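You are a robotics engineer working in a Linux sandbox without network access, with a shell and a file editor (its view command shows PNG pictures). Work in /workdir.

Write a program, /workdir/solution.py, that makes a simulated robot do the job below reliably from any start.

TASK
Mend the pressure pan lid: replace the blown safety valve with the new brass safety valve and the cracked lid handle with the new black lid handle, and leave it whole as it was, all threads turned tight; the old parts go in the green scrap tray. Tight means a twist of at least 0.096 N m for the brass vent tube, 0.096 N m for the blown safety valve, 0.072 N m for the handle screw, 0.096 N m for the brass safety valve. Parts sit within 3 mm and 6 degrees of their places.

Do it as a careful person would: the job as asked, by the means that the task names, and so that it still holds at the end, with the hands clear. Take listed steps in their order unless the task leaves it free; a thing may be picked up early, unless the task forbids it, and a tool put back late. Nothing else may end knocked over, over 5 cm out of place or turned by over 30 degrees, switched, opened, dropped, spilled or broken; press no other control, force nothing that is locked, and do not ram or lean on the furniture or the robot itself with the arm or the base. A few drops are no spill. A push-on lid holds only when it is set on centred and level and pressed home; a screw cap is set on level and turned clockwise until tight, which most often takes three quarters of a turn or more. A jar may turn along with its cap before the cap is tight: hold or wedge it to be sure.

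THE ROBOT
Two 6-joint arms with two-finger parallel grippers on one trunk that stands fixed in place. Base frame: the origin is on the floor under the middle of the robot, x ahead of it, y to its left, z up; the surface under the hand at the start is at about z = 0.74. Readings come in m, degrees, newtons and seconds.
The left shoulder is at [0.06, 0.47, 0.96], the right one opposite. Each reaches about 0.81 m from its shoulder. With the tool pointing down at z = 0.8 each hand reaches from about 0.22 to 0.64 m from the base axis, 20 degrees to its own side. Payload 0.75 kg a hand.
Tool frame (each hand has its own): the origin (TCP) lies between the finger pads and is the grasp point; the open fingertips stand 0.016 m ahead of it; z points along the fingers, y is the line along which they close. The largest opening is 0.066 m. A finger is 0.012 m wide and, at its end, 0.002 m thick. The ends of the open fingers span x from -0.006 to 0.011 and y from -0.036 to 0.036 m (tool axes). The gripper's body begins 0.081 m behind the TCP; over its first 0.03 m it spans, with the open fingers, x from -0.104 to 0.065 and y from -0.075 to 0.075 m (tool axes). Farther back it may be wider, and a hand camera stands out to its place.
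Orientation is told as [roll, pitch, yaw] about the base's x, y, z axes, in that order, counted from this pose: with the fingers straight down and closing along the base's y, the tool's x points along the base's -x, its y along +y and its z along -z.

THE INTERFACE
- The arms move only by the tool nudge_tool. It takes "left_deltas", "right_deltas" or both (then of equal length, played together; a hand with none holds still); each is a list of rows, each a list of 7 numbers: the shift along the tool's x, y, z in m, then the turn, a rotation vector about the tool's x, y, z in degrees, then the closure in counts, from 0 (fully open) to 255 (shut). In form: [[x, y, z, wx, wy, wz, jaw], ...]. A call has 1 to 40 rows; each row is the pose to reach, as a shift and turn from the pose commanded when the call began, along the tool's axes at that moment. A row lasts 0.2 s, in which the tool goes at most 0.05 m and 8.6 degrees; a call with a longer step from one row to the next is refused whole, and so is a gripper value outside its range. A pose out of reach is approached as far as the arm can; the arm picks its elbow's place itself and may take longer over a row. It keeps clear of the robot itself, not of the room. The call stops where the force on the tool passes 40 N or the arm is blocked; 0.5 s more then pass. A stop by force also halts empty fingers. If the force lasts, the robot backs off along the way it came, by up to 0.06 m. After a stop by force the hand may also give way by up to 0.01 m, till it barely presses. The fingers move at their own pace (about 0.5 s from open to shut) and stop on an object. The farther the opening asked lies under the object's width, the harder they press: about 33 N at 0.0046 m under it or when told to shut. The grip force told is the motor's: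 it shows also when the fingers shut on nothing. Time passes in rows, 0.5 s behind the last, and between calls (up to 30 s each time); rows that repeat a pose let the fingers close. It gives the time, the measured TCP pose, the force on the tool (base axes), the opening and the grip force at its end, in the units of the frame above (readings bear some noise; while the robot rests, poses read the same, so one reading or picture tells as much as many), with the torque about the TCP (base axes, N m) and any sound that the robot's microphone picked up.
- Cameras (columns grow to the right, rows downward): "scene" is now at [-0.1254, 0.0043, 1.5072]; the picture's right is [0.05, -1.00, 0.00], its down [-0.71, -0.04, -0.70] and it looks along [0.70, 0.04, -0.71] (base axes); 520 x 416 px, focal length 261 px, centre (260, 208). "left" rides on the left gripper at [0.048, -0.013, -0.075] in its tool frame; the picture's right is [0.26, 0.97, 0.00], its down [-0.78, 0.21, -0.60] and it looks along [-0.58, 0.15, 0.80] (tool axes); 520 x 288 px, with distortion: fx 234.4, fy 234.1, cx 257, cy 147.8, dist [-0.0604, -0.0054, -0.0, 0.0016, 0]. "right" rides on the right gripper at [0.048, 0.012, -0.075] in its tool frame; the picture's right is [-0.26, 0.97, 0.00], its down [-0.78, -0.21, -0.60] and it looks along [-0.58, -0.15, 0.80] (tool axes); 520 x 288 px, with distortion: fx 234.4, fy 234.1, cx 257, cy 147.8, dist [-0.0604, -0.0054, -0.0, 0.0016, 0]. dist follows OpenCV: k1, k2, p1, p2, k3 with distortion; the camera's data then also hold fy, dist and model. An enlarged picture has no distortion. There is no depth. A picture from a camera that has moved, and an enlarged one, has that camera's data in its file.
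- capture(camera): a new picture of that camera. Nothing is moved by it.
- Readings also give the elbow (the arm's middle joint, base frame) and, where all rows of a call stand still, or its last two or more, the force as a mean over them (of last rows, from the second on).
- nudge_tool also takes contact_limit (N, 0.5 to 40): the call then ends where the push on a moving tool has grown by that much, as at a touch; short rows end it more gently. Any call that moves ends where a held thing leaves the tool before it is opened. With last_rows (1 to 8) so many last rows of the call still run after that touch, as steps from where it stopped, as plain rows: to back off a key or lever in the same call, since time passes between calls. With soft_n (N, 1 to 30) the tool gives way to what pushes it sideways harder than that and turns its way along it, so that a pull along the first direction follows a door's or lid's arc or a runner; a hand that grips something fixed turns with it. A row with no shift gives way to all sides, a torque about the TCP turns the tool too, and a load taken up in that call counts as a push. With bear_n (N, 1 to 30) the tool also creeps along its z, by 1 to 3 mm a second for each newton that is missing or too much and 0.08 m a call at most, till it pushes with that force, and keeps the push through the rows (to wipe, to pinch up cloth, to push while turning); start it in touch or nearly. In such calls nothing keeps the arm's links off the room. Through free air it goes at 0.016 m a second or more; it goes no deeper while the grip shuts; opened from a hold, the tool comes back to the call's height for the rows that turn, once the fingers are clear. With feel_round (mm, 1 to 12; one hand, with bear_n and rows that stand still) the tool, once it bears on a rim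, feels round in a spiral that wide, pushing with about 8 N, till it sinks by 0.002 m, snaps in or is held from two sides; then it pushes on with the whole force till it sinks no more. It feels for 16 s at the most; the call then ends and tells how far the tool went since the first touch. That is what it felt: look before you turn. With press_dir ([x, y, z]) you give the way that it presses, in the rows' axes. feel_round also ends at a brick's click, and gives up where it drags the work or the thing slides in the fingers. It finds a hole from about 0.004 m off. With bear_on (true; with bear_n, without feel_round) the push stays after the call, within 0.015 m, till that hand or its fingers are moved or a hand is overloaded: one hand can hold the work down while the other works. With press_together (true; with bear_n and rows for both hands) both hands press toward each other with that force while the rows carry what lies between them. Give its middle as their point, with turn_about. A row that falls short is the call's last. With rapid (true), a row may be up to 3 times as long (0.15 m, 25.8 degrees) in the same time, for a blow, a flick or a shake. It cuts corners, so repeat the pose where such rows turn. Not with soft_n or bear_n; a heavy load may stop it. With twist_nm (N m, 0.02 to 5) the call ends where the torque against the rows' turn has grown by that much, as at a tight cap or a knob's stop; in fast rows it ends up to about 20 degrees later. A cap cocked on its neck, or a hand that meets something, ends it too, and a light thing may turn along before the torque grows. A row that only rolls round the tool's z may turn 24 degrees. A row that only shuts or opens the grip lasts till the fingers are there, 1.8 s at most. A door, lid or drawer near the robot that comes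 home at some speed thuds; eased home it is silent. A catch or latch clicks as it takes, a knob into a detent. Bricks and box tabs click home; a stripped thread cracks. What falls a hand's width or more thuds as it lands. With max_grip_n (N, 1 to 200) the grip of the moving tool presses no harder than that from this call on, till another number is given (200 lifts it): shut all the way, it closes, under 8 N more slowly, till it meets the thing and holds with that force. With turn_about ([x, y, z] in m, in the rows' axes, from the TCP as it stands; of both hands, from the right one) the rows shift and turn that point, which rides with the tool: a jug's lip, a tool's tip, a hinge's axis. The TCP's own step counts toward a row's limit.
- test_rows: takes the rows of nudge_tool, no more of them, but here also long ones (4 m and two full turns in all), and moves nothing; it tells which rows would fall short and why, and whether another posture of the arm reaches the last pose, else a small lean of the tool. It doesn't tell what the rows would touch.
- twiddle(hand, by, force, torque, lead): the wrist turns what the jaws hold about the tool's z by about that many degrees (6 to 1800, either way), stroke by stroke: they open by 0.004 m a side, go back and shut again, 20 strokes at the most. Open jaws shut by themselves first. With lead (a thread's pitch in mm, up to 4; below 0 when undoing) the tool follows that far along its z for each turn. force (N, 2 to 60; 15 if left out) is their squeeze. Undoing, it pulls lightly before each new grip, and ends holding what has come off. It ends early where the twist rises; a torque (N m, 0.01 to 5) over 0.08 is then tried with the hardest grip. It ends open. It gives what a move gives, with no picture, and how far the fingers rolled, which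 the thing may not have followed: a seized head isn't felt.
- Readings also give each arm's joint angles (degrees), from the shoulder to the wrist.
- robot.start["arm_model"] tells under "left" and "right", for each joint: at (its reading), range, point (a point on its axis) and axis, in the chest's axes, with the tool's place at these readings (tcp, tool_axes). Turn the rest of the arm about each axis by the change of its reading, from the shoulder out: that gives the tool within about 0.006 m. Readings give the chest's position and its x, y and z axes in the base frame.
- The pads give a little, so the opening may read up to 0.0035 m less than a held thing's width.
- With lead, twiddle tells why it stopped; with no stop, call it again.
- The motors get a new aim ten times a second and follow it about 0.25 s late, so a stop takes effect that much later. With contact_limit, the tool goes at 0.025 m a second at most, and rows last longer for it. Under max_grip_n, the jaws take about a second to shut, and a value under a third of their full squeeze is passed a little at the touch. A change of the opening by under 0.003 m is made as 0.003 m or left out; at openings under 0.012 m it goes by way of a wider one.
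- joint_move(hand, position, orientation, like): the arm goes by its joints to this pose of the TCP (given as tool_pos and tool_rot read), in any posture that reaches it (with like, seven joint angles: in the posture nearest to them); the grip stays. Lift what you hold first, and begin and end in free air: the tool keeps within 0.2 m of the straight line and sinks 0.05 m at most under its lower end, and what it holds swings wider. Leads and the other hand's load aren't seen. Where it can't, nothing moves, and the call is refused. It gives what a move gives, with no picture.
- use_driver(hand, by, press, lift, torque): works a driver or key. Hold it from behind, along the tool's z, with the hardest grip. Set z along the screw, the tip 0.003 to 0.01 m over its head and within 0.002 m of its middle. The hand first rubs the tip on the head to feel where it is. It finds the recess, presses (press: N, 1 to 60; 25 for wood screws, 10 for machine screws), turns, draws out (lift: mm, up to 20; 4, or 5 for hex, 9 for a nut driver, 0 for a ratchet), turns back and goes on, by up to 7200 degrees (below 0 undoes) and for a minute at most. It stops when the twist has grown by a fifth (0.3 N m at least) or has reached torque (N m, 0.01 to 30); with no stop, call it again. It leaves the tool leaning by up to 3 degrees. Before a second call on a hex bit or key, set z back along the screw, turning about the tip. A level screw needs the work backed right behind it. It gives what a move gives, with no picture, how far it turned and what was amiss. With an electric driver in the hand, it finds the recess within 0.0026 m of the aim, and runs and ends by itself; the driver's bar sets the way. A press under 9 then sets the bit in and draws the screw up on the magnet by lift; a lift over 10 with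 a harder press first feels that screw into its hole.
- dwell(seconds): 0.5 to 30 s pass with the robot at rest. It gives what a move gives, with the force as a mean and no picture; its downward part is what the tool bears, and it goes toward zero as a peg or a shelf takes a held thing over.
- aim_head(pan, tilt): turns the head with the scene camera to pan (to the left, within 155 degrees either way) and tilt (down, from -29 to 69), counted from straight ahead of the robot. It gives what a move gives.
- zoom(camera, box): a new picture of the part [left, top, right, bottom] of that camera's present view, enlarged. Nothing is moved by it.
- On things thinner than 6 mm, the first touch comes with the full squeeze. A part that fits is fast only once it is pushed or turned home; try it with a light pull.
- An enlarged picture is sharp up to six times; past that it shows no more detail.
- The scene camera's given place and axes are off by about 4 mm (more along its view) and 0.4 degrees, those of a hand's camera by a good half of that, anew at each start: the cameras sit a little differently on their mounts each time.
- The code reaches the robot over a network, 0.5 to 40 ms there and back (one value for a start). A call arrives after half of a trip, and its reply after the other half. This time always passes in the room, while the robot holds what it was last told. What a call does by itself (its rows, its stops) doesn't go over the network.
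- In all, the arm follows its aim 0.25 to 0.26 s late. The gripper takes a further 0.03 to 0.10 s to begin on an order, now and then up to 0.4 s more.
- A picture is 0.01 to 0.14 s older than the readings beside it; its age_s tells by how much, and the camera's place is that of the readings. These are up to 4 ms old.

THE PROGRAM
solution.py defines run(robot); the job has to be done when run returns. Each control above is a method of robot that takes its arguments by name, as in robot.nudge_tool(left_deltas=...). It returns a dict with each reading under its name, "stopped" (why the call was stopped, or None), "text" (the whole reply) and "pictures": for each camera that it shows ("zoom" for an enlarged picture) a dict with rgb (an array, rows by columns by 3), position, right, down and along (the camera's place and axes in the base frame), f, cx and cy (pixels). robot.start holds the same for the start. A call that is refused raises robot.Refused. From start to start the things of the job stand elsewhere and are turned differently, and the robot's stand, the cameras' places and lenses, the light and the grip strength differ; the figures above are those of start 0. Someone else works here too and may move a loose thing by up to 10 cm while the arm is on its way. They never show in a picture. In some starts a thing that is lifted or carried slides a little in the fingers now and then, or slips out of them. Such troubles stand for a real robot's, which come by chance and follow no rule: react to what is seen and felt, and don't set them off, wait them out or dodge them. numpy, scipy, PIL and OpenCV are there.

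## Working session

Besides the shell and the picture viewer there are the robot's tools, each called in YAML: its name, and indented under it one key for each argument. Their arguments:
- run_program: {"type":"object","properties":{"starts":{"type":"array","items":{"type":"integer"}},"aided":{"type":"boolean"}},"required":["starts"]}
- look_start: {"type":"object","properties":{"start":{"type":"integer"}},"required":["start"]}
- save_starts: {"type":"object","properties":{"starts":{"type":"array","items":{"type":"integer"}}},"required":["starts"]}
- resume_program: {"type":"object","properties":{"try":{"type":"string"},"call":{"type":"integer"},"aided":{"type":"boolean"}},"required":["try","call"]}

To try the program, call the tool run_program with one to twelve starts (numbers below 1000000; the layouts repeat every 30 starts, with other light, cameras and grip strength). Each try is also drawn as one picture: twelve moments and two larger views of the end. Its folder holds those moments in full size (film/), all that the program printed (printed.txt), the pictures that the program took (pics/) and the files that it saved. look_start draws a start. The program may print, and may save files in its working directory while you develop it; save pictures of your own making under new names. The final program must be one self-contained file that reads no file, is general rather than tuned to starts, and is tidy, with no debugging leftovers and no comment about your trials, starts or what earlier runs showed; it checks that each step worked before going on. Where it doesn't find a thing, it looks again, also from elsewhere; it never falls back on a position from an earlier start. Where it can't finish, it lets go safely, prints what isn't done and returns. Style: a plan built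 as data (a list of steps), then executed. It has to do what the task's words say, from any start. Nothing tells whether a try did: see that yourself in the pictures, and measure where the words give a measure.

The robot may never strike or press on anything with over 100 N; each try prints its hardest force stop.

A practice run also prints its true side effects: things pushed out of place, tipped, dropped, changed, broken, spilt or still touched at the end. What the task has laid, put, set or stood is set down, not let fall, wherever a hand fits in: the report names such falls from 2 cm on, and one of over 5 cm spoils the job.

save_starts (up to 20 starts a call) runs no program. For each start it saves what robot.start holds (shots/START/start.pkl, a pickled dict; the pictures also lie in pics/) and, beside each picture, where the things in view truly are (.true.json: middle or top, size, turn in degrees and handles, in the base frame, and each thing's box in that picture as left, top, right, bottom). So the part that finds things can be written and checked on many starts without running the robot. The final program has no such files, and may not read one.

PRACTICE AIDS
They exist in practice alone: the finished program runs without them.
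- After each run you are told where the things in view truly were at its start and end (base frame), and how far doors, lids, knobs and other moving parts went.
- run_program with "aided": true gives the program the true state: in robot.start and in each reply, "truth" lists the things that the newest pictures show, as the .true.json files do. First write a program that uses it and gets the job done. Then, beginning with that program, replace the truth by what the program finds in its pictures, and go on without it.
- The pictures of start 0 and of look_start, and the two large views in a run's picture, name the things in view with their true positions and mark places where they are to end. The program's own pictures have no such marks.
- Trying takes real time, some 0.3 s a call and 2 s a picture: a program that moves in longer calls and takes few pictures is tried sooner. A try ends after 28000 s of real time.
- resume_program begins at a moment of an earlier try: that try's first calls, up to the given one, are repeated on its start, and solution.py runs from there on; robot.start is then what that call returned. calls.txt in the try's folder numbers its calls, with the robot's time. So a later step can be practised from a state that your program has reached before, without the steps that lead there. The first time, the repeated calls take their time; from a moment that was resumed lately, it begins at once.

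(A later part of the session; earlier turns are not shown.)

```bash
cd /workdir && cat src/40_arm.py
```

```text
# ---------------------------------------------------------------- the arms

JOINTS = [0, 1, 3, 4, 5, 6]
LEAD_UP = np.array([0.10, 0.52, 0.32, 0.10, 0.12, 0.10])
LEAD_DOWN = np.array([0.10, 0.98, 0.30, 0.10, 0.12, 0.10])
MOST_LEAD = np.array([1.0, 2.5, 1.5, 0.6, 0.6, 0.6])
LEAD_AT_REST = (LEAD_UP - LEAD_DOWN) / 2
SOFTNESS = np.array([0.1, 0.22, 0.18, 0.0, 0.0, 0.0])
OFFSET_DOUBT = np.array([1.0, 1.0, 1.0, 2.0, 2.0, 2.0])
STICK = np.array([0.08, 0.12, 0.12, 0.10, 0.10, 0.10])
JOINT_CHOICES = [[j for j in range(6) if k >> j & 1] for k in range(1, 64)]
SHUT = 255.0
WRIST = np.array([0.0, 0.0, -0.2])


def jaw_for(opening):
    return float(np.interp(opening / MM, [0.0, 11.8, 14.0, 26.9, 45.1, 66.1], [SHUT, 210, 200, 150, 80, 0]))


class Trouble(Exception):
    """A step did not work."""


class Link:
    """Calls the robot and keeps its newest readings."""

    def __init__(self, robot):
        self.robot, self.now, self.arms = robot, robot.start, []

    def call(self, control, **arguments):
        reply = getattr(self.robot, control)(**arguments)
        if "left_tool_pos" in reply:
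            self.now = reply
            for arm in self.arms:
                arm.read()
        return reply

    def picture(self, camera):
        return self.call("capture", camera=camera)["pictures"][camera]

    def enlarged(self, camera, lens, point, span):
        """A picture that is about `span` high at a point. `lens` is the camera's whole view."""
        times = min(lens.height / (span * lens.scale(point)), 6.0)
        if times < 1.1:
            return self.picture(camera)
        half = np.array([lens.width, lens.height]) / times / 2
        middle = np.clip(lens.project(point), half, (lens.width, lens.height) - half)
        corners = [float(x) for x in (*(middle - half), *(middle + half))]
        return self.call("zoom", camera=camera, box=corners)["pictures"]["zoom"]


class Chain:
    """The kinematics of one arm, angles in degrees."""

    def __init__(self, model, chest):
        self.zero = np.array(model["at"])[JOINTS]
        self.limits = np.array(model["range"])[JOINTS]
        self.points = carry(chest, np.array(model["point"])[JOINTS])
        self.axes = unit(np.array(model["axis"])[JOINTS]) @ chest[:3, :3].T
        u, _, v = np.linalg.svd(np.array(model["tool_axes"]).T)
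        self.end = chest @ pose(model["tcp"], u @ v)

    def walk(self, joints):
        """The tool's pose, and a point on each joint's axis with its direction."""
        motion, points, axes = np.eye(4), [], []
        for point, axis, angle in zip(self.points, self.axes, joints - self.zero):
            points.append(carry(motion, point)), axes.append(motion[:3, :3] @ axis)
            rot = turn(axis * angle)
            motion = motion @ pose(point - rot @ point, rot)
        return motion @ self.end, np.array(points), np.array(axes)

    def forward(self, joints):
        return self.walk(joints)[0]

    def slopes(self, joints, point):
        """How a point that rides with the tool shifts (m) and turns (degrees) for a degree of each joint."""
        _, points, axes = self.walk(joints)
        return np.vstack([np.radians(np.cross(axes, point - points)).T, axes.T])

    def solve(self, goal, joints):
        """The joint angles nearest to the given ones that reach a pose, or None."""
        joints, weights = np.array(joints, float), np.array([300.0] * 3 + [1.0] * 3)
        for _ in range(25):
            here = self.forward(joints)
            miss = twist_of(goal @ inv(here), here[:3, 3]) * weights
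            if np.abs(miss).max() < 2e-3:
                return joints
            slopes = self.slopes(joints, here[:3, 3]) * weights[:, None]
            step = np.linalg.solve(slopes.T @ slopes + 1e-4 * np.eye(6), slopes.T @ miss)
            joints += step * min(1.0, 20 / max(np.abs(step).max(), 1e-9))
        return None


def between(a, b, share):
    return pose(a[:3, 3] + share * (b[:3, 3] - a[:3, 3]),
                turn(share * turn_of(b[:3, :3] @ a[:3, :3].T)) @ a[:3, :3])


def gap(a, b):
    """How far two poses lie apart, in m and in degrees."""
    return np.linalg.norm(a[:3, 3] - b[:3, 3]), np.linalg.norm(turn_of(a[:3, :3].T @ b[:3, :3]))


class Arm:
    """One arm with its hand and camera.

    The joints truly stand a few degrees off their readings; `offsets` is learnt from every look at a
    thing that lies level. They also stick, so `aim`, their command, is kept ahead of them."""

    def __init__(self, link, side):
        self.link, self.side = link, side
        start = link.robot.start
        chest = pose(start["chest position"], np.array(start["chest axes"], float).T)
        self.chain = Chain(start["arm_model"][side], chest)
        self.offsets, self.doubt = np.zeros(6), np.diag(OFFSET_DOUBT ** 2)
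        self.learnt_at = None
        self.jaw, self.touching, self.calibrated = 0.0, False, False
        self.read()
        self.lens = View(start["pictures"][side])
        self.mount = inv(self.told) @ self.lens.camera
        self.aim = self.joints + self.felt_lead()
        link.arms.append(self)

    def reading(self, name):
        return np.array(self.link.now[f"{self.side}_{name}"], float)

    def read(self):
        rot = Rotation.from_euler("xyz", self.reading("tool_rot"), degrees=True).as_matrix() @ DOWNWARD
        self.told = pose(self.reading("tool_pos"), rot)
        angles = self.reading("joint angles")[JOINTS]
        solved = self.chain.solve(self.told, angles)
        self.joints = angles if solved is None else solved
        self.opening = float(self.reading("opening"))
        self.force = self.reading("mean force" if f"{self.side}_mean force" in self.link.now else "wrist_force")
        self.torque = float(-self.reading("torque") @ rot[:, 2])

    def felt_lead(self):
        """How far the commands lead the joints, by the force reading. Friction shows in it only by half."""
        wrist = self.chain.walk(self.joints)[1][4]
        torques = -np.degrees(self.force @ self.chain.slopes(self.joints, wrist)[:3])
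        return SOFTNESS * torques * (1 if self.touching else 2)

    @property
    def place(self):
        return self.chain.forward(self.joints + self.offsets)

    def distance(self, points):
        """How far points lie from the shoulder, seen from above."""
        return np.linalg.norm((points - self.chain.points[0])[..., :2], axis=-1)

    def joints_for(self, goal, near):
        joints = self.chain.solve(goal, near + self.offsets)
        return None if joints is None else joints - self.offsets

    def posture(self, goal):
        """The joint angles that reach a pose with the elbow up and the wrist bent down, or None."""
        chain, joints = self.chain, self.chain.zero.copy()
        if self.distance(carry(goal, WRIST)) > 0.59:
            return None
        bearings = [np.degrees(np.arctan2(*(a[:3, 3] - chain.points[0])[1::-1])) for a in (chain.end, goal)]
        joints[0] += (bearings[1] - bearings[0]) * np.sign(chain.axes[0][2])
        here, _, axes = chain.walk(joints)
        rest = goal[:3, :3] @ (align(here[:3, 2], goal[:3, 2]) @ here[:3, :3]).T
        joints[5] += turn_of(rest) @ goal[:3, 2] * np.sign(axes[5] @ here[:3, 2])
        joints = self.joints_for(goal, joints)
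        if joints is None:
            return None
        joints[5] = wrap(joints[5])
        inside = (joints > chain.limits[:, 0] + 4) & (joints < chain.limits[:, 1] - 4)
        return joints if inside.all() and joints[0] < 70 and joints[2] > 25 and joints[4] > 8 and abs(joints[3]) < 110 else None

    def strain(self, goal):
        """How awkward a pose is for the arm: 0 where it is easy, infinite out of reach."""
        joints = self.posture(goal)
        if joints is None:
            return np.inf
        over = np.array([3 * (joints[0] - 64), 72 - joints[2], joints[2] - 140, 35 - joints[4], joints[4] - 110,
                         abs(joints[3]) - 55, abs(joints[5]) - 145])
        return float(((np.maximum(over, 0) / 12) ** 2).sum() + (joints[5] / 250) ** 2)

    # ------------------------------------------------------------ moving

    def set_jaw(self, opening):
        if opening is not None:
            self.jaw = jaw_for(opening)

    def play(self, aims, jaws=None, **options):
        """One call through the given joint commands. Gives why it was stopped, or None."""
        back = inv(self.chain.forward(self.aim))
        steps = [back @ self.chain.forward(aim) for aim in aims]
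        jaws = [self.jaw] * len(aims) if jaws is None else jaws
        rows = [[float(x) for x in (*step[:3, 3], *turn_of(step[:3, :3]), jaw)] for step, jaw in zip(steps, jaws)]
        stopped = self.link.call("nudge_tool", **{f"{self.side}_deltas": rows}, **options)["stopped"]
        lead = self.felt_lead()
        if not stopped:
            asked = aims[-1] - self.joints
            lead = asked if self.touching else np.where(SOFTNESS > 0, (asked + lead) / 2, np.clip(asked, -LEAD_UP, LEAD_UP))
        self.aim = self.joints + np.clip(lead, -MOST_LEAD, MOST_LEAD)
        return stopped

    def run(self, aims, jaws=None):
        stopped = self.play(aims, jaws)
        if stopped:
            raise Trouble(f"the {self.side} arm stopped: {stopped}")

    def route(self, goals, pace, turn_pace):
        """Joint commands along straight lines through the goals, each joint led by what it sticks."""
        aims, here, joints, lead = [], self.place, self.joints, self.aim - self.joints
        for goal in goals:
            length, angle = gap(here, goal)
            rows = int(max(1, np.ceil(length / pace), np.ceil(angle / turn_pace)))
            for row in range(1, rows + 1):
                reached = self.joints_for(between(here, goal, row / rows), joints)
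                if reached is None:
                    raise Trouble(f"a place is out of the {self.side} arm's reach")
                way = reached - joints
                lead = lead + np.minimum(np.abs(way) * rows / 0.1, 1) * (np.where(way > 0, LEAD_UP, -LEAD_DOWN) - lead)
                aims.append(reached + lead)
                joints = reached
            here = goal
        return aims

    def move(self, *goals, opening=None, pace=0.025, turn_pace=6.0):
        self.set_jaw(opening)
        self.touching = False
        aims = self.route(goals, pace, turn_pace)
        for part in np.array_split(np.array(aims), int(np.ceil(len(aims) / 24))):
            self.run(list(part))

    def push(self, newtons):
        """What the joint commands must lead by to press straight down."""
        return -newtons * SOFTNESS * np.degrees(self.chain.slopes(self.joints, self.told[:3, 3])[2])

    def bear(self, newtons=0.0):
        """Take the strain off the joints, so that they don't creep on, and leave a push straight down."""
        self.touching = newtons > 0
        self.play([self.joints + LEAD_AT_REST + self.push(newtons)] * 3)

    def step(self, chosen, by, rows=1):
        """Turn only the chosen joints."""
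        aim, way = self.joints + LEAD_AT_REST, np.zeros(6)
        aim[chosen] = self.joints[chosen] + np.where(by > 0, LEAD_UP[chosen], -LEAD_DOWN[chosen])
        way[chosen] = by
        rows = max(rows, int(np.ceil(np.abs(by).sum() / 3)))
        self.run([aim + way * min(row / rows, 1) for row in range(rows + 2)])

    def slopes(self, point):
        return self.chain.slopes(self.joints + self.offsets, carry(self.place, point))

    def miss(self, goal, point):
        """The shift and turn, in the base frame, that would take a point of the tool to its goal."""
        return twist_of(goal @ inv(self.place), carry(self.place, point))

    def settle(self, goal, point=TIP, within=1.2 * MM):
        """Small steps, each by the joints that suit it best, till the tool is near its goal."""
        self.touching = False
        weights = np.array([1 / within] * 3 + [1.5] * 3)
        for _ in range(4):
            want, slopes = self.miss(goal, point) * weights, self.slopes(point) * weights[:, None]
            if np.abs(want).max() < 1:
                break
            options = []
            for chosen in JOINT_CHOICES:
                part = slopes[:, chosen]
                step = np.linalg.lstsq(part, want, rcond=None)[0]
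                options.append((((part @ step - want) ** 2).sum() + ((part * STICK[chosen]) ** 2).sum(), chosen, step))
            _, chosen, step = min(options, key=lambda option: option[0])
            self.step(chosen, 0.9 * step)

    def line_up(self, goal, point=TIP, sinking=False, within=0.35 * MM):
        """Turn the wrist, which hardly sticks, till a point of the tool is right over its goal, or till
        `sink` would take it there."""
        self.touching = False
        weights = np.array([1 / within, 1 / within, 2.5])
        for _ in range(7):
            miss, slopes = self.miss(goal, point), self.slopes(point)
            way = slopes[:, 1] / slopes[2, 1] if sinking else np.eye(6)[2]
            miss = (miss - way * miss[2])[[0, 1, 5]] * weights
            slopes = (slopes - np.outer(way, slopes[2]))[[0, 1, 5], 3:] * weights[:, None]
            if np.abs(miss).max() < 1:
                break
            by = np.linalg.solve(slopes.T @ slopes + 0.3 * np.eye(3), slopes.T @ miss)
            useful = np.abs(by) * np.linalg.norm(slopes, axis=0) > 0.4
            if useful.any():
                self.step(np.arange(3, 6)[useful], by[useful])

    def height(self, point=TIP):
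        return carry(self.place, point)[2]

    def plumb(self, level, point=TIP):
        """Take a point straight up or down to a height, by the shoulder and the wrist alone."""
        way = level - self.height(point)
        self.touching = False
        by = np.linalg.lstsq(self.slopes(point)[:3, [1, 3, 4]], way * UP, rcond=0.05)[0]
        self.step([1, 3, 4], by, rows=1 + int(abs(way) / (3 * MM)))

    def sink(self, level, point=TIP, spare=0.0):
        """Lower a point to a height by the shoulder alone, pressing lightly on what stops it. Gives how
        far above that height it stays."""
        for extra in (0.0, spare):
            way = level - self.height(point)
            if way < -0.3 * MM:
                self.touching = True
                self.step([1], np.array([(way - extra) / self.slopes(point)[2, 1]]), rows=1 + int(-way / (2.5 * MM)))
        return self.height(point) - level

    def grip(self, opening):
        """Move only the fingers. Gives the opening reached."""
        self.set_jaw(opening)
        self.play([self.aim] * 2)
        return self.opening

    def rolled(self, degrees):
        """The present command with the hand rolled clockwise, as seen from above."""
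        _, _, axes = self.chain.walk(self.joints)
        return self.aim + np.r_[np.zeros(5), degrees * np.sign(axes[5] @ self.told[:3, 2])]

    def roll_rows(self, start, end, jaw, pace=23.5, push=0.0):
        steps = max(1, int(np.ceil(abs(end - start) / pace)))
        return [(self.rolled(start + (end - start) * (k + 1) / steps) + push, jaw) for k in range(steps)]

    def strokes(self, starts, end):
        """For each start: roll there with open fingers, grip and roll to `end`, in degrees from the present roll.
        Ends holding. Gives why it was stopped, or None."""
        rows, angle = [], 0.0
        for start in starts:
            rows += self.roll_rows(angle, angle, self.jaw) + self.roll_rows(angle, start, self.jaw) + self.roll_rows(start, start, SHUT)
            rows += self.roll_rows(start, end, SHUT) + self.roll_rows(end, end, SHUT)
            angle = end
        return self.play(*zip(*rows))

    def roll(self, degrees, pace=23.5, **options):
        """Roll clockwise and stay. Gives why the roll was stopped, or None."""
        aims = [aim for aim, _ in self.roll_rows(0.0, degrees, self.jaw, pace)]
        return self.play(aims + aims[-1:], **options)

    # ------------------------------------------------------------ seeing

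    def views(self, point, *spans):
        """Pictures that are about so high at a point."""
        self.lens.camera = self.place @ self.mount
        return [View(self.link.enlarged(self.side, self.lens, point, span), self.lens.camera) for span in spans]

    def in_view(self):
        """The hand, as something that hides other things."""
        return hand(self.opening), self.place, 0.5 * MM

    def sight(self, views, model, place, about, strays, others, riders):
        """Fit a thing that lies level, and improve the joint offsets by it. Each of `strays` is a guess at
        how far (m, degrees) it may lie from `place`; the later ones serve where the first fits poorly."""
        doubt = np.zeros((10, 10))
        doubt[:6, :6] = self.doubt
        if self.learnt_at is not None:
            travel = np.abs(self.joints - self.learnt_at)
            doubt[:6, :6] += np.diag(0.02 ** 2 + (0.004 * travel) ** 2 + (0.002 * travel[:5].sum()) ** 2)
        slopes = np.zeros((6, 10))
        slopes[:, :6] = -self.chain.slopes(self.joints + self.offsets, carry(place, about))
        slopes[:3, 6:9], slopes[5, 9] = np.eye(3), 1.0
        slopes = np.kron(np.eye(2), place[:3, :3].T) @ slopes
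        priors = [doubt + np.diag([0.0] * 6 + [far, far, 0.4 * MM, turned]) ** 2 for far, turned in strays]
        spreads = [slopes @ prior @ slopes.T + doubts(0.2 * MM, 0.1) for prior in priors]
        seen, which = find_any(views, model, place, spreads, about, others, riders)
        if seen.score < FAIR:
            return seen
        gain = priors[which] @ slopes.T @ np.linalg.inv(spreads[which])
        change = gain @ twist_of(inv(place) @ seen.place, about)
        self.doubt = (priors[which] - gain @ (spreads[which] - seen.doubt) @ gain.T)[:6, :6]
        before = self.place
        self.offsets, self.learnt_at = self.offsets + change[:6], self.joints
        for view in views:
            view.camera = self.place @ self.mount
        found = self.place @ inv(before) @ seen.place
        level = spin(yaw_of(found))
        return seen._replace(place=pose(carry(found, about) - carry(level, about)) @ level)

    def calibrate(self):
        """Find how the camera sits on its mount, from how it sees the fingers."""
        about, groups = np.array([0.003, 0, 0.016]), []
        for opening in (0.014, 0.05):
            self.grip(opening)
            tips = [about] if opening < 0.02 else [about + (0, side * self.opening / 2, 0) for side in (-1, 1)]
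            views = [self.views(carry(self.place, tip - (0, 0, 0.006)), 0.034)[0] for tip in tips]
            for view in views:
                view.camera, view.model = self.mount, fingers(self.opening)
            groups += views
        tries = [fit(groups, None, place, doubts(3 * MM, 0.25), self.mount[:3, 3], expected=np.eye(4), start=3 * MM)
                 for _, place in seek(groups[0], groups[0].model, [np.eye(4)], 7 * MM, about, grain=0.3 * MM)]
        best = fit(groups, None, max(tries, key=score_of).place, doubts(15 * MM, 0.25), self.mount[:3, 3],
                   expected=np.eye(4), start=0.6 * MM)
        if best.score < FAIR:
            raise Trouble(f"the {self.side} camera does not show the fingers clearly")
        self.mount, self.calibrated = inv(best.place) @ self.mount, True
```

```bash
cd /workdir && cat src/60_bench.py src/65_find.py
```

```text
# ---------------------------------------------------------------- the bench: seeing it and moving over it

STILL, NUDGED, UNSURE, WAY_OFF = (0.7 * MM, 0.4), (2 * MM, 2.0), (9 * MM, 4.0), (22 * MM, 6.0)
IN_HAND = [((1.2 * MM, 0.3 * MM, 1.2 * MM), (1.5, 3, 2)), ((4 * MM, 0.5 * MM, 4 * MM), (4, 14, 8)),
           ((9 * MM, 1 * MM, 9 * MM), (6, 32, 10))]
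BY_ITS_HEAD = [((2 * MM, 0.5 * MM, 2 * MM), (8, 8, 1)), IN_HAND[-1]]
PLAY = {HANDLES: ((0.4 * MM, 0.4 * MM, 0.03 * MM), (0.03, 0.03, 1.5)), GUARDS: ((MM, MM, 0.03 * MM), (0.03, 0.03, 3.0))}
LYING_FLAT = [((1.2 * MM, 1.2 * MM, 0.03 * MM), (0.03, 0.03, 2.5))]
AT_REST = [((1.5 * MM, 1.5 * MM, 0.6 * MM), (2, 2, 3)), ((8 * MM, 8 * MM, 1.5 * MM), (5, 5, 14))]


class Bench:
    """The two arms and what they know of the things on the table."""

    def __init__(self, robot):
        self.link = Link(robot)
        self.left, self.right = self.arms = Arm(self.link, "left"), Arm(self.link, "right")
        self.lid, self.tray, self.scrap = self.bases = (
            Thing("lid", LIDS), Thing("repair tray", TRAYS), Thing("scrap tray", SCRAPS))
        things = [*self.bases,
                  Thing("cracked handle", HANDLES, self.lid, np.eye(4)),
                  Thing("guard", GUARDS, self.lid, np.eye(4)),
                  Thing("inner screw", SCREWS, self.lid, INNER.seat, INNER),
                  Thing("outer screw", SCREWS, self.lid, OUTER.seat, OUTER),
                  Thing("blown valve", VALVES, self.lid, VENT.seat, VENT, seen=False),
                  Thing("new handle", HANDLES, self.tray, shift(-144.4 * MM, 65.9 * MM, 4 * MM)),
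                  Thing("screwdriver", DRIVERS, self.tray, shift(0, -62.5 * MM, 4 * MM), seen=False),
                  Thing("new valve", VALVES, post=VENT)]
        self.things = {thing.name: thing for thing in things}
        self.edges = None

    def other(self, arm):
        return self.right if arm is self.left else self.left

    def nearest_arm(self, point, rather=None):
        return min(self.arms, key=lambda arm: arm.distance(point) - 0.12 * (arm is (rather or self.left)))

    def known(self, *without):
        """The things whose place is known, but for the given ones and what rides on those."""
        def sure(thing):
            return not isinstance(thing, Thing) or (
                thing.seat is not None and not thing.lost and thing not in without and sure(thing.holder))
        return [thing for thing in self.things.values() if sure(thing)]

    def held(self, arm):
        return next((thing for thing in self.known() if thing.holder is arm), None)

    def solids(self, *without):
        return [part.moved(thing.place) for thing in self.known(*without) if thing.holder not in self.arms
                for part in thing.kind.model if part.blocks]

    def hiders(self, arm, point, *without):
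        """What may stand between an arm's camera and a point."""
        return [arm.in_view()] + [(thing.kind.model, thing.place, (0.7 if thing.seen else 2) * MM) for thing in self.known()
                                  if thing not in without and np.linalg.norm(thing.focus - point) < 0.1 + thing.kind.size]

    def whole(self, base, without=None):
        """The parts that have been seen to ride on a tray or the lid, and the model of it with them."""
        riders = [thing for thing in self.things.values()
                  if thing.holder is base and thing.seen and not thing.lost and thing is not without]
        return riders, base.kind.model + [part for thing in riders for part in moved(thing.kind.model, thing.seat)]

    # ------------------------------------------------------------ the hand cameras

    def sight(self, arm, views, base, point, without=None):
        """Correct the place of a tray or the lid, and the arm's joint offsets. Tells whether it was there."""
        things = self.whole(base, without)[0]
        loose = [thing for thing in things if base is self.lid and not thing.post]
        model = base.kind.model + [part for thing in things if thing not in loose for part in moved(thing.kind.model, thing.seat)]
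        riders = [Rider(thing.kind.model, thing.seat, np.eye(4) if self.misfit(thing) < 3.5 * MM else thing.seat,
                        doubts(*PLAY[thing.kind]), thing.kind.foot) for thing in loose]
        strays = [base.stray, UNSURE] if base.viewer is arm else [UNSURE, WAY_OFF]
        seen = arm.sight(views, model, base.place, carry(inv(base.place), point), strays,
                         self.hiders(arm, point, base, *things), riders)
        if seen.score >= FAIR:
            base.seat, base.viewer, base.stray = seen.place, arm, STILL
            for thing, seat in zip(loose, seen.seats):
                thing.seat = seat
        return seen.score >= FAIR or seen.count < 30

    def misfit(self, part, seat=np.eye(4)):
        """How far the screw holes of the handle or the guard lie from where they are at a seat on the lid."""
        holes = [INNER.seat[:3, 3], OUTER.seat[:3, 3]]
        off = carry(part.seat, holes) - carry(seat, holes)
        return np.linalg.norm(off[:, :2], axis=1).max() if part.holder is self.lid and off[:, 2].max() < 2.6 * MM else np.inf

    def refit(self, arm, views, thing, slacks):
        """Correct the place of a part. `slacks` say how far it may have shifted and turned: along the tool's
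        axes if it is held, else along the table's. Tells whether it was there."""
        axes = thing.place[:3, :3].T @ (arm.place[:3, :3] if thing.holder is arm else np.eye(3))
        seen, _ = find_any(views, thing.kind.model, thing.place, [doubts(*slack, axes) for slack in slacks],
                           thing.kind.focus, self.hiders(arm, thing.focus, thing))
        if seen.score >= FAIR:
            thing.put(thing.holder, seen.place)
            thing.seen, thing.viewer, thing.score = True, arm, seen.score
            self.ground(arm, thing)
        return seen.score >= FAIR

    def ground(self, arm, thing):
        """A part on the bare table that seems to float or to be sunk in tells how far the arm's shoulder sags."""
        hold, sag = inv(arm.place) @ thing.place, TABLE - carry(thing.place, thing.kind.points)[:, 2].min()
        if thing.holder is None and abs(sag) < 9 * MM:
            arm.offsets[1] += sag / arm.slopes(carry(hold, thing.kind.middle))[2, 1]
            thing.put(None, arm.place @ hold)

    def examine(self, arm, thing, point=None, slacks=AT_REST):
        """Look at a thing from where the hand is, and at what it lies on."""
        point = thing.focus if point is None else point
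        views = arm.views(point, *thing.kind.spans)
        base = thing if thing in self.bases else thing.holder
        if base in self.bases and not self.sight(arm, views, base, point, None if base is thing else thing):
            raise Lost(base)
        if base is None and thing.viewer is not arm:
            slacks = slacks[1:]
        if base is not thing and not self.refit(arm, views[::-1] if base and thing.seen else views, thing, slacks):
            raise Lost(thing)
        return views

    def vantage(self, arm, point, height, side=0.0):
        """A pose from which the hand's camera has a clear view of a point."""
        way = point - arm.chain.points[0]
        facing = pose(point, turn((0, 0, np.degrees(np.arctan2(way[1], way[0])))))
        poses = [facing @ pose(rot=turn((0, -lean, 0))) @ spin(side) @ pose(rot=DOWNWARD) @ shift(0, 0, -height - TIP[2])
                 for lean in (0, 12, 24, 36)]
        strains = [arm.strain(tool) + 0.5 * k for k, tool in enumerate(poses)]
        return poses[int(np.argmin(strains))]

    def visit(self, arm, thing):
        if thing.holder is None and thing not in self.bases and arm.learnt_at is None:
            self.visit(arm, min(self.bases, key=lambda base: arm.distance(base.focus)))
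        self.travel(arm, self.vantage(arm, thing.focus, 0.06 if arm.learnt_at is not None else 0.09), 0.06)
        self.examine(arm, thing)

    # ------------------------------------------------------------ moving

    def outline(self, arm, opening=None):
        """Points of the hand and of what it holds, in the tool's frame."""
        thing = self.held(arm)
        if thing:
            return np.vstack([hand_points(arm.opening), carry(thing.seat, thing.kind.points)])
        return np.vstack([hand_points(arm.opening), hand_points(opening or arm.opening)])

    def travel(self, arm, goal, opening=None):
        """Go up, across and down again, no higher than it takes to clear everything."""
        if self.other(arm).distance(self.other(arm).place[:3, 3]) > 0.3 and not self.parking:
            self.park(self.other(arm))
        end = arm.posture(goal)
        if end is None:
            raise Trouble(f"a place is out of the {arm.side} arm's reach")
        start, points, solids = arm.place, self.outline(arm, opening), self.solids()
        shares = np.linspace(0, 1, 2 + int(max(gap(start, goal)[0] / 0.02, np.abs(end - arm.joints).max() / 6)))
        path = [arm.chain.forward(arm.joints + arm.offsets + share * (end - arm.joints)) for share in shares]
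        margin, level = (14 if self.held(arm) else 22) * MM, min(start[2, 3], goal[2, 3])
        for share, tool in zip(shares, path):
            tool[2, 3] = max(level, start[2, 3] + share * (goal[2, 3] - start[2, 3]))
            while clearance(solids, carry(tool, points), margin) < margin:
                level = tool[2, 3] = tool[2, 3] + 4 * MM
        for tool in path:
            tool[2, 3] = max(tool[2, 3], level)
        if level > start[2, 3] + 3 * MM:
            arm.move(path[0], pace=0.012)
        arm.move(*path[1:], opening=opening)
        if level > goal[2, 3] + 3 * MM:
            arm.move(goal, pace=0.012)

    parking = False

    def park(self, arm):
        """Take an arm out of the way and out of the head camera's view."""
        goal = pose(arm.chain.points[0] * (1, 1.17, 0) + (0.22, 0, 1.08), DOWNWARD)
        if gap(arm.place, goal)[0] > 0.04:
            self.parking = True
            try:
                if arm.height() < TABLE + 0.12:
                    arm.move(shift(0, 0, 0.05) @ arm.place, pace=0.012)
                self.travel(arm, goal)
            finally:
                self.parking = False

    # ------------------------------------------------------------ finding room

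    def room(self, points, solids):
        """How far points lie, seen from above, from what stands higher than they do."""
        out = np.ones(len(points))
        for solid in solids:
            if solid.points[:, 2].max() > points[0, 2]:
                hull = ConvexHull(solid.points[:, :2]).equations
                out = np.minimum(out, (points[:, :2] @ hull[:, :2].T + hull[:, 2]).max(1))
        return out

    def brink(self, points):
        """How far points lie from the table's edge."""
        return -(points[:, :2] @ self.edges[:, :2].T + self.edges[:, 2]).max(1)

    def free_seats(self, thing, holder, rest, arms, headings=range(0, 360, 45), margin=0.04, places=1):
        """For each heading the best free seats on a tray's floor or the table, the best first."""
        if holder:
            half, frame = holder.kind.model[0].points.max(0) - 0.025, holder.place @ shift(0, 0, 4 * MM)
        else:
            half, frame = (0.22, 0.6), shift(0.42, 0.15, TABLE)
        grid = np.array([(x, y, 0) for x in np.arange(-half[0], half[0], 0.015) for y in np.arange(-half[1], half[1], 0.015)])
        middles, solids = carry(frame, grid), self.solids(thing)
        effort = np.linalg.norm(middles - thing.focus, axis=1) / 0.3
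        for arm in arms:
            effort += (np.maximum(np.abs(arm.distance(middles) - 0.4) - 0.09, 0) / 0.05) ** 2
        options = []
        for heading in headings:
            shadow = carry(spin(heading) @ rest, thing.kind.points) * (1, 1, 0)
            shadow = shadow[np.unique((shadow / 0.018).round(), axis=0, return_index=True)[1]] + 5 * MM * UP
            points = carry(frame, (grid[:, None] + shadow).reshape(-1, 3))
            room = self.room(points, solids).reshape(len(grid), -1).min(1)
            brink = self.brink(points).reshape(len(grid), -1).min(1) if holder is None else 1.0
            cost = effort + 20 * np.maximum(1 - room / margin, 0) ** 2 + 100 * (room < 0.004) + (np.maximum(0.045 - brink, 0) / 0.005) ** 2
            for _ in range(places):
                seat = frame @ flat(*grid[cost.argmin()], heading) @ rest
                options.append((cost.min(), inv(holder.place) @ seat if holder else seat))
                cost[np.linalg.norm(grid - grid[cost.argmin()], axis=1) < 0.4 / places] = np.inf
        options.sort(key=lambda option: option[0])
        return [seat for cost, seat in options if cost < options[0][0] + (2 if holder else 16)]


# ---------------------------------------------------------------- finding things

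Trial = namedtuple("Trial", "score place tilt")
HEAD_POSES = ((10, 52), (32, 47), (-18, 56))
FLAT_ON_TABLE = doubts((10 * MM, 10 * MM, 5 * MM), (0.3, 0.3, 4))


class Finder(Bench):
    """Finds the trays and the lid with the head camera, and loose parts with any camera."""

    def overview(self, pan, tilt):
        for arm in self.arms:
            self.park(arm)
        self.link.call("aim_head", pan=pan, tilt=tilt)
        return View(self.link.picture("scene"))

    def locate(self, base):
        """Find a tray or the lid: roughly in the whole picture, then in enlarged ones."""
        about, fits = np.array([0.0, 0.0, 0.02]), []
        base.lost = True
        for head in HEAD_POSES:
            wide, model = self.overview(*head), self.whole(base)[1]
            top, guesses = wide.from_above(np.array([0.48, 0.12, TABLE]) + about, 0.75, 3 * MM), []
            for y in (-0.22, 0.12, 0.46):
                trials = [flat(0.48, y, TABLE, yaw) for yaw in range(0, 180 if base is self.scrap else 360, 5)]
                guesses += seek(top, model, trials, 0.2, about, grain=6 * MM, keep=2, level=True)
            others = [other for other in self.known() if other in self.bases]
            for _, place in sorted(guesses, key=lambda guess: -guess[0]):
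                if all(gap(place, other.place)[0] > 0.1 for other in others):
                    view = View(self.link.enlarged("scene", wide, carry(place, base.kind.middle), 0.36))
                    fits.append(find([view], model, place, FLAT_ON_TABLE, about, []))
                    if fits[-1].score > 0.65:
                        break
            best = max(fits, key=score_of, default=Fit(None))
            if best.score > (FAIR if head == HEAD_POSES[-1] else GOOD):
                base.seat, base.lost, base.viewer = flat(*best.place[:2, 3], TABLE, yaw_of(best.place)), False, None
                return
        raise Trouble(f"the {base.name} is nowhere to be seen")

    def map_table(self):
        """Find the table's near and left edge: the first long straight ones beyond the things. Behind them and
        to their right, only a little more room is counted on."""
        view = self.overview(*HEAD_POSES[0])
        corners = np.vstack([carry(base.place, base.kind.points) for base in self.bases]) * (1, 1, 0) + TABLE * UP
        low, high = corners.min(0), corners.max(0)
        edges = [(1, 0, -high[0] - 0.03), (0, -1, low[1] - 0.1)]
        for bearing, corner, span in ((180, low, low[1] - high[1]), (90, (low[0], high[1], TABLE), low[0] - high[0] - 0.25)):
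            normals = np.array([turn((0, 0, bearing + angle))[:, 0] for angle in np.arange(-5, 5.1, 0.5)])
            starts = corner + np.arange(-0.03, 0.25, 0.003)[:, None] * turn((0, 0, bearing))[:, 0]
            lines = (np.cross(UP, normals)[:, None] * np.linspace(0, span, 50)[:, None]).reshape(-1, 3)
            tone = tone_of(view.read(view.smooth, view.project(starts[:, None] + lines))).reshape(len(starts), len(normals), -1, 3)
            contrast = np.quantile(np.abs(tone[2:] - tone[:-2]).mean(3), 0.15, axis=2)
            first = np.append(np.flatnonzero(contrast.max(1) > 0.08), 12)[0]
            step, angle = np.unravel_index(contrast[:first + 4].argmax(), contrast.shape)
            edges.append((*normals[angle, :2], -normals[angle] @ starts[step + 1]))
        self.edges = np.array(edges)

    def guesses(self, view, thing, postures, middle, half):
        """Where round a point of the table a picture shows something like a part, as scores and points."""
        kind = thing.kind
        grain = np.clip(kind.size / 24, MM, 5 * MM)
        top = view.from_above(middle + 0.01 * UP, half + kind.size, grain / 1.02)
        trials = [pose(middle + 2 * MM * UP) @ place for place in kind.turned(postures)]
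        found = seek(top, kind.model, trials, half, kind.middle, grain=grain, keep=10, level=True, apart=kind.size / 2)
        guesses = []
        for score, place in found:
            point = self.landing(view.eye, carry(place, kind.middle))
            place = pose(point - carry(place, kind.middle)) @ place
            seen = fit([view], kind.model, place, doubts(3 * MM, 12), kind.middle, start=2 * grain)
            guesses.append((score + seen.score, point))
        return guesses

    def landing(self, eye, point):
        """Where on a line of sight a thing lies that would have its middle at `point` on the bare table."""
        ray, height = (eye - point) / (eye - point)[2], point[2] - TABLE - 2 * MM
        feet = point - height * UP + ray * np.arange(0, 0.055, 0.002)[:, None]
        inside = np.min([solid.depth(feet) for solid in self.solids()], axis=0) < 0
        return feet[np.append(inside, False).argmin()] + height * UP

    def scans(self, thing, last):
        """Batches of guesses from the head camera and the hand cameras: first round a place, then everywhere."""
        kind = thing.kind
        half, postures = (0.1, [kind.rests, kind.leans]) if kind.thread else (0.1 + kind.size / 4, [kind.rests])
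        grid = [last * (1, 1, 0) + (2 * half * x, 2 * half * y, TABLE) for x, y in product((-2, -1, 0, 1, 2), range(-5, 6))]
        grid = sorted((p for p in grid if self.brink(p[None])[0] > -0.8 * half), key=lambda p: np.linalg.norm(p - last))
        near = [p for p in grid if np.linalg.norm(p - last) < 3.1 * half]
        for head, tiles, swept in zip(HEAD_POSES, (near, grid), (near, grid[len(near):])):
            wide = self.overview(*head)
            views = [View(self.link.enlarged("scene", wide, tile, 2.2 * half + kind.size)) for tile in tiles]
            for some in postures:
                yield [guess for view, tile in zip(views, tiles) for guess in self.guesses(view, thing, some, tile, half)]
            for tile in swept:
                arm = self.nearest_arm(tile)
                tool = self.vantage(arm, tile - 0.06 * unit((tile - arm.chain.points[0]) * (1, 1, 0)), 0.2)
                if arm.strain(tool) < np.inf:
                    self.travel(arm, tool, 0.066)
                    yield self.guesses(arm.views(tile, 2.4 * half)[0], thing, sum(postures, []), tile, half)

    def identify(self, thing, point):
        """Look from two sides whether a part lies at a point, and how. That it rests is likelier than that it leans."""
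        arm, kind = self.nearest_arm(point), thing.kind
        grain, trials = np.clip(kind.size / 40, 0.5 * MM, 3 * MM), None
        if arm.learnt_at is None:
            self.visit(arm, min(self.bases, key=lambda base: arm.distance(base.focus)))
        for side, least in ((0, 0.58), (70, 0.71)):
            tool, base = self.vantage(arm, point, 0.06 + kind.size / 3, side), self.under(point)
            if arm.strain(tool) == np.inf:
                return False
            self.travel(arm, tool, 0.06)
            if base:
                self.sight(arm, arm.views(point, 0.2), base, point)
            views, others = arm.views(point, kind.size + (0.025 if trials else 0.05)), self.hiders(arm, point, thing)
            solids = self.solids(thing, self.things["screwdriver"])

            def weigh(method, place, tilt, before=None):
                doubt = doubts(3 * MM if before else 6 * MM, (tilt, tilt, 8), place[:3, :3].T)
                seen = method(views, kind.model, place, doubt, kind.middle, others)
                sunk = -clearance(solids, carry(seen.place, kind.points), 0.0)
                score = seen.score + (0.06 if tilt < 5 else 0.0) - max(sunk - 5 * MM, 0.0) / 0.025
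                return Trial(score if before is None else 0.4 * before + 0.6 * score, seen.place, tilt)

            if trials:
                trials = [weigh(find, trial.place, trial.tilt, trial.score) for trial in trials]
            else:
                trials = []
                for postures, tilt in ((kind.rests, 2.5), (kind.leans, 9.0)):
                    fans = [[pose(point - carry(place, kind.middle)) @ place for place in kind.turned([one])] for one in postures]
                    starts = [place for fan in fans for _, place in seek(views[0], kind.model, fan, 0.024, kind.middle, others, grain)]
                    trials += sorted((weigh(fit, place, tilt) for place in starts), key=score_of)[-3:]
            best = max(trials, key=score_of, default=None)
            if not best or best.score < least or self.twin_at(thing, carry(best.place, kind.middle)):
                return False
            point = carry(best.place, kind.middle)
        thing.put(self.under(point), best.place)
        thing.lost, thing.seen, thing.viewer = False, True, arm
        self.ground(arm, thing)
        return True

    def under(self, point):
        """The tray or lid that a point lies over, or None."""
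        for base in self.known():
            local = carry(inv(base.place), point)
            if base in self.bases and base.kind.model[0].depth(np.array([[*local[:2], 5 * MM]]))[0] < 0:
                return base
        return None

    def twin_at(self, thing, point):
        """Whether another part of the same kind is known to lie at a point."""
        return any(other.kind is thing.kind and np.linalg.norm(carry(other.place, thing.kind.middle) - point) < 0.01
                   for other in self.known(thing))

    def search(self, thing):
        """Find a part: first at the seats where it was or was to go, then anywhere."""
        last, tried = self.tray.focus if thing.seat is None else thing.focus, []
        for holder, seat in [hint for hint in thing.hints if gap(Spot(hint[0], []).place(hint[1]), thing.place)[0] < 0.05]:
            thing.holder, thing.seat, thing.lost = holder, seat, False
            with suppress(Lost):
                self.visit(self.nearest_arm(thing.focus), thing)
            if not thing.lost and (thing.score > 0.6 or holder and holder.lost):
                return
        thing.lost, thing.hints, pool = True, [], []
        for count, guesses in enumerate(self.scans(thing, last)):
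            pool = sorted(pool + guesses, key=lambda guess: 0.6 * np.linalg.norm(guess[1] - last) - guess[0])
            for _ in range(3):
                pool = [(score, point) for score, point in pool if self.brink(point[None])[0] > -0.01
                        and not self.twin_at(thing, point) and all(np.linalg.norm(point - other) > 0.015 for other in tried)]
                point = next((point for score, point in pool if score > max(0.92 - 0.08 * count, 0.68)), None)
                if point is not None:
                    tried.append(point)
                    if self.identify(thing, point):
                        return
        raise Trouble(f"the {thing.name} is nowhere to be seen")
```

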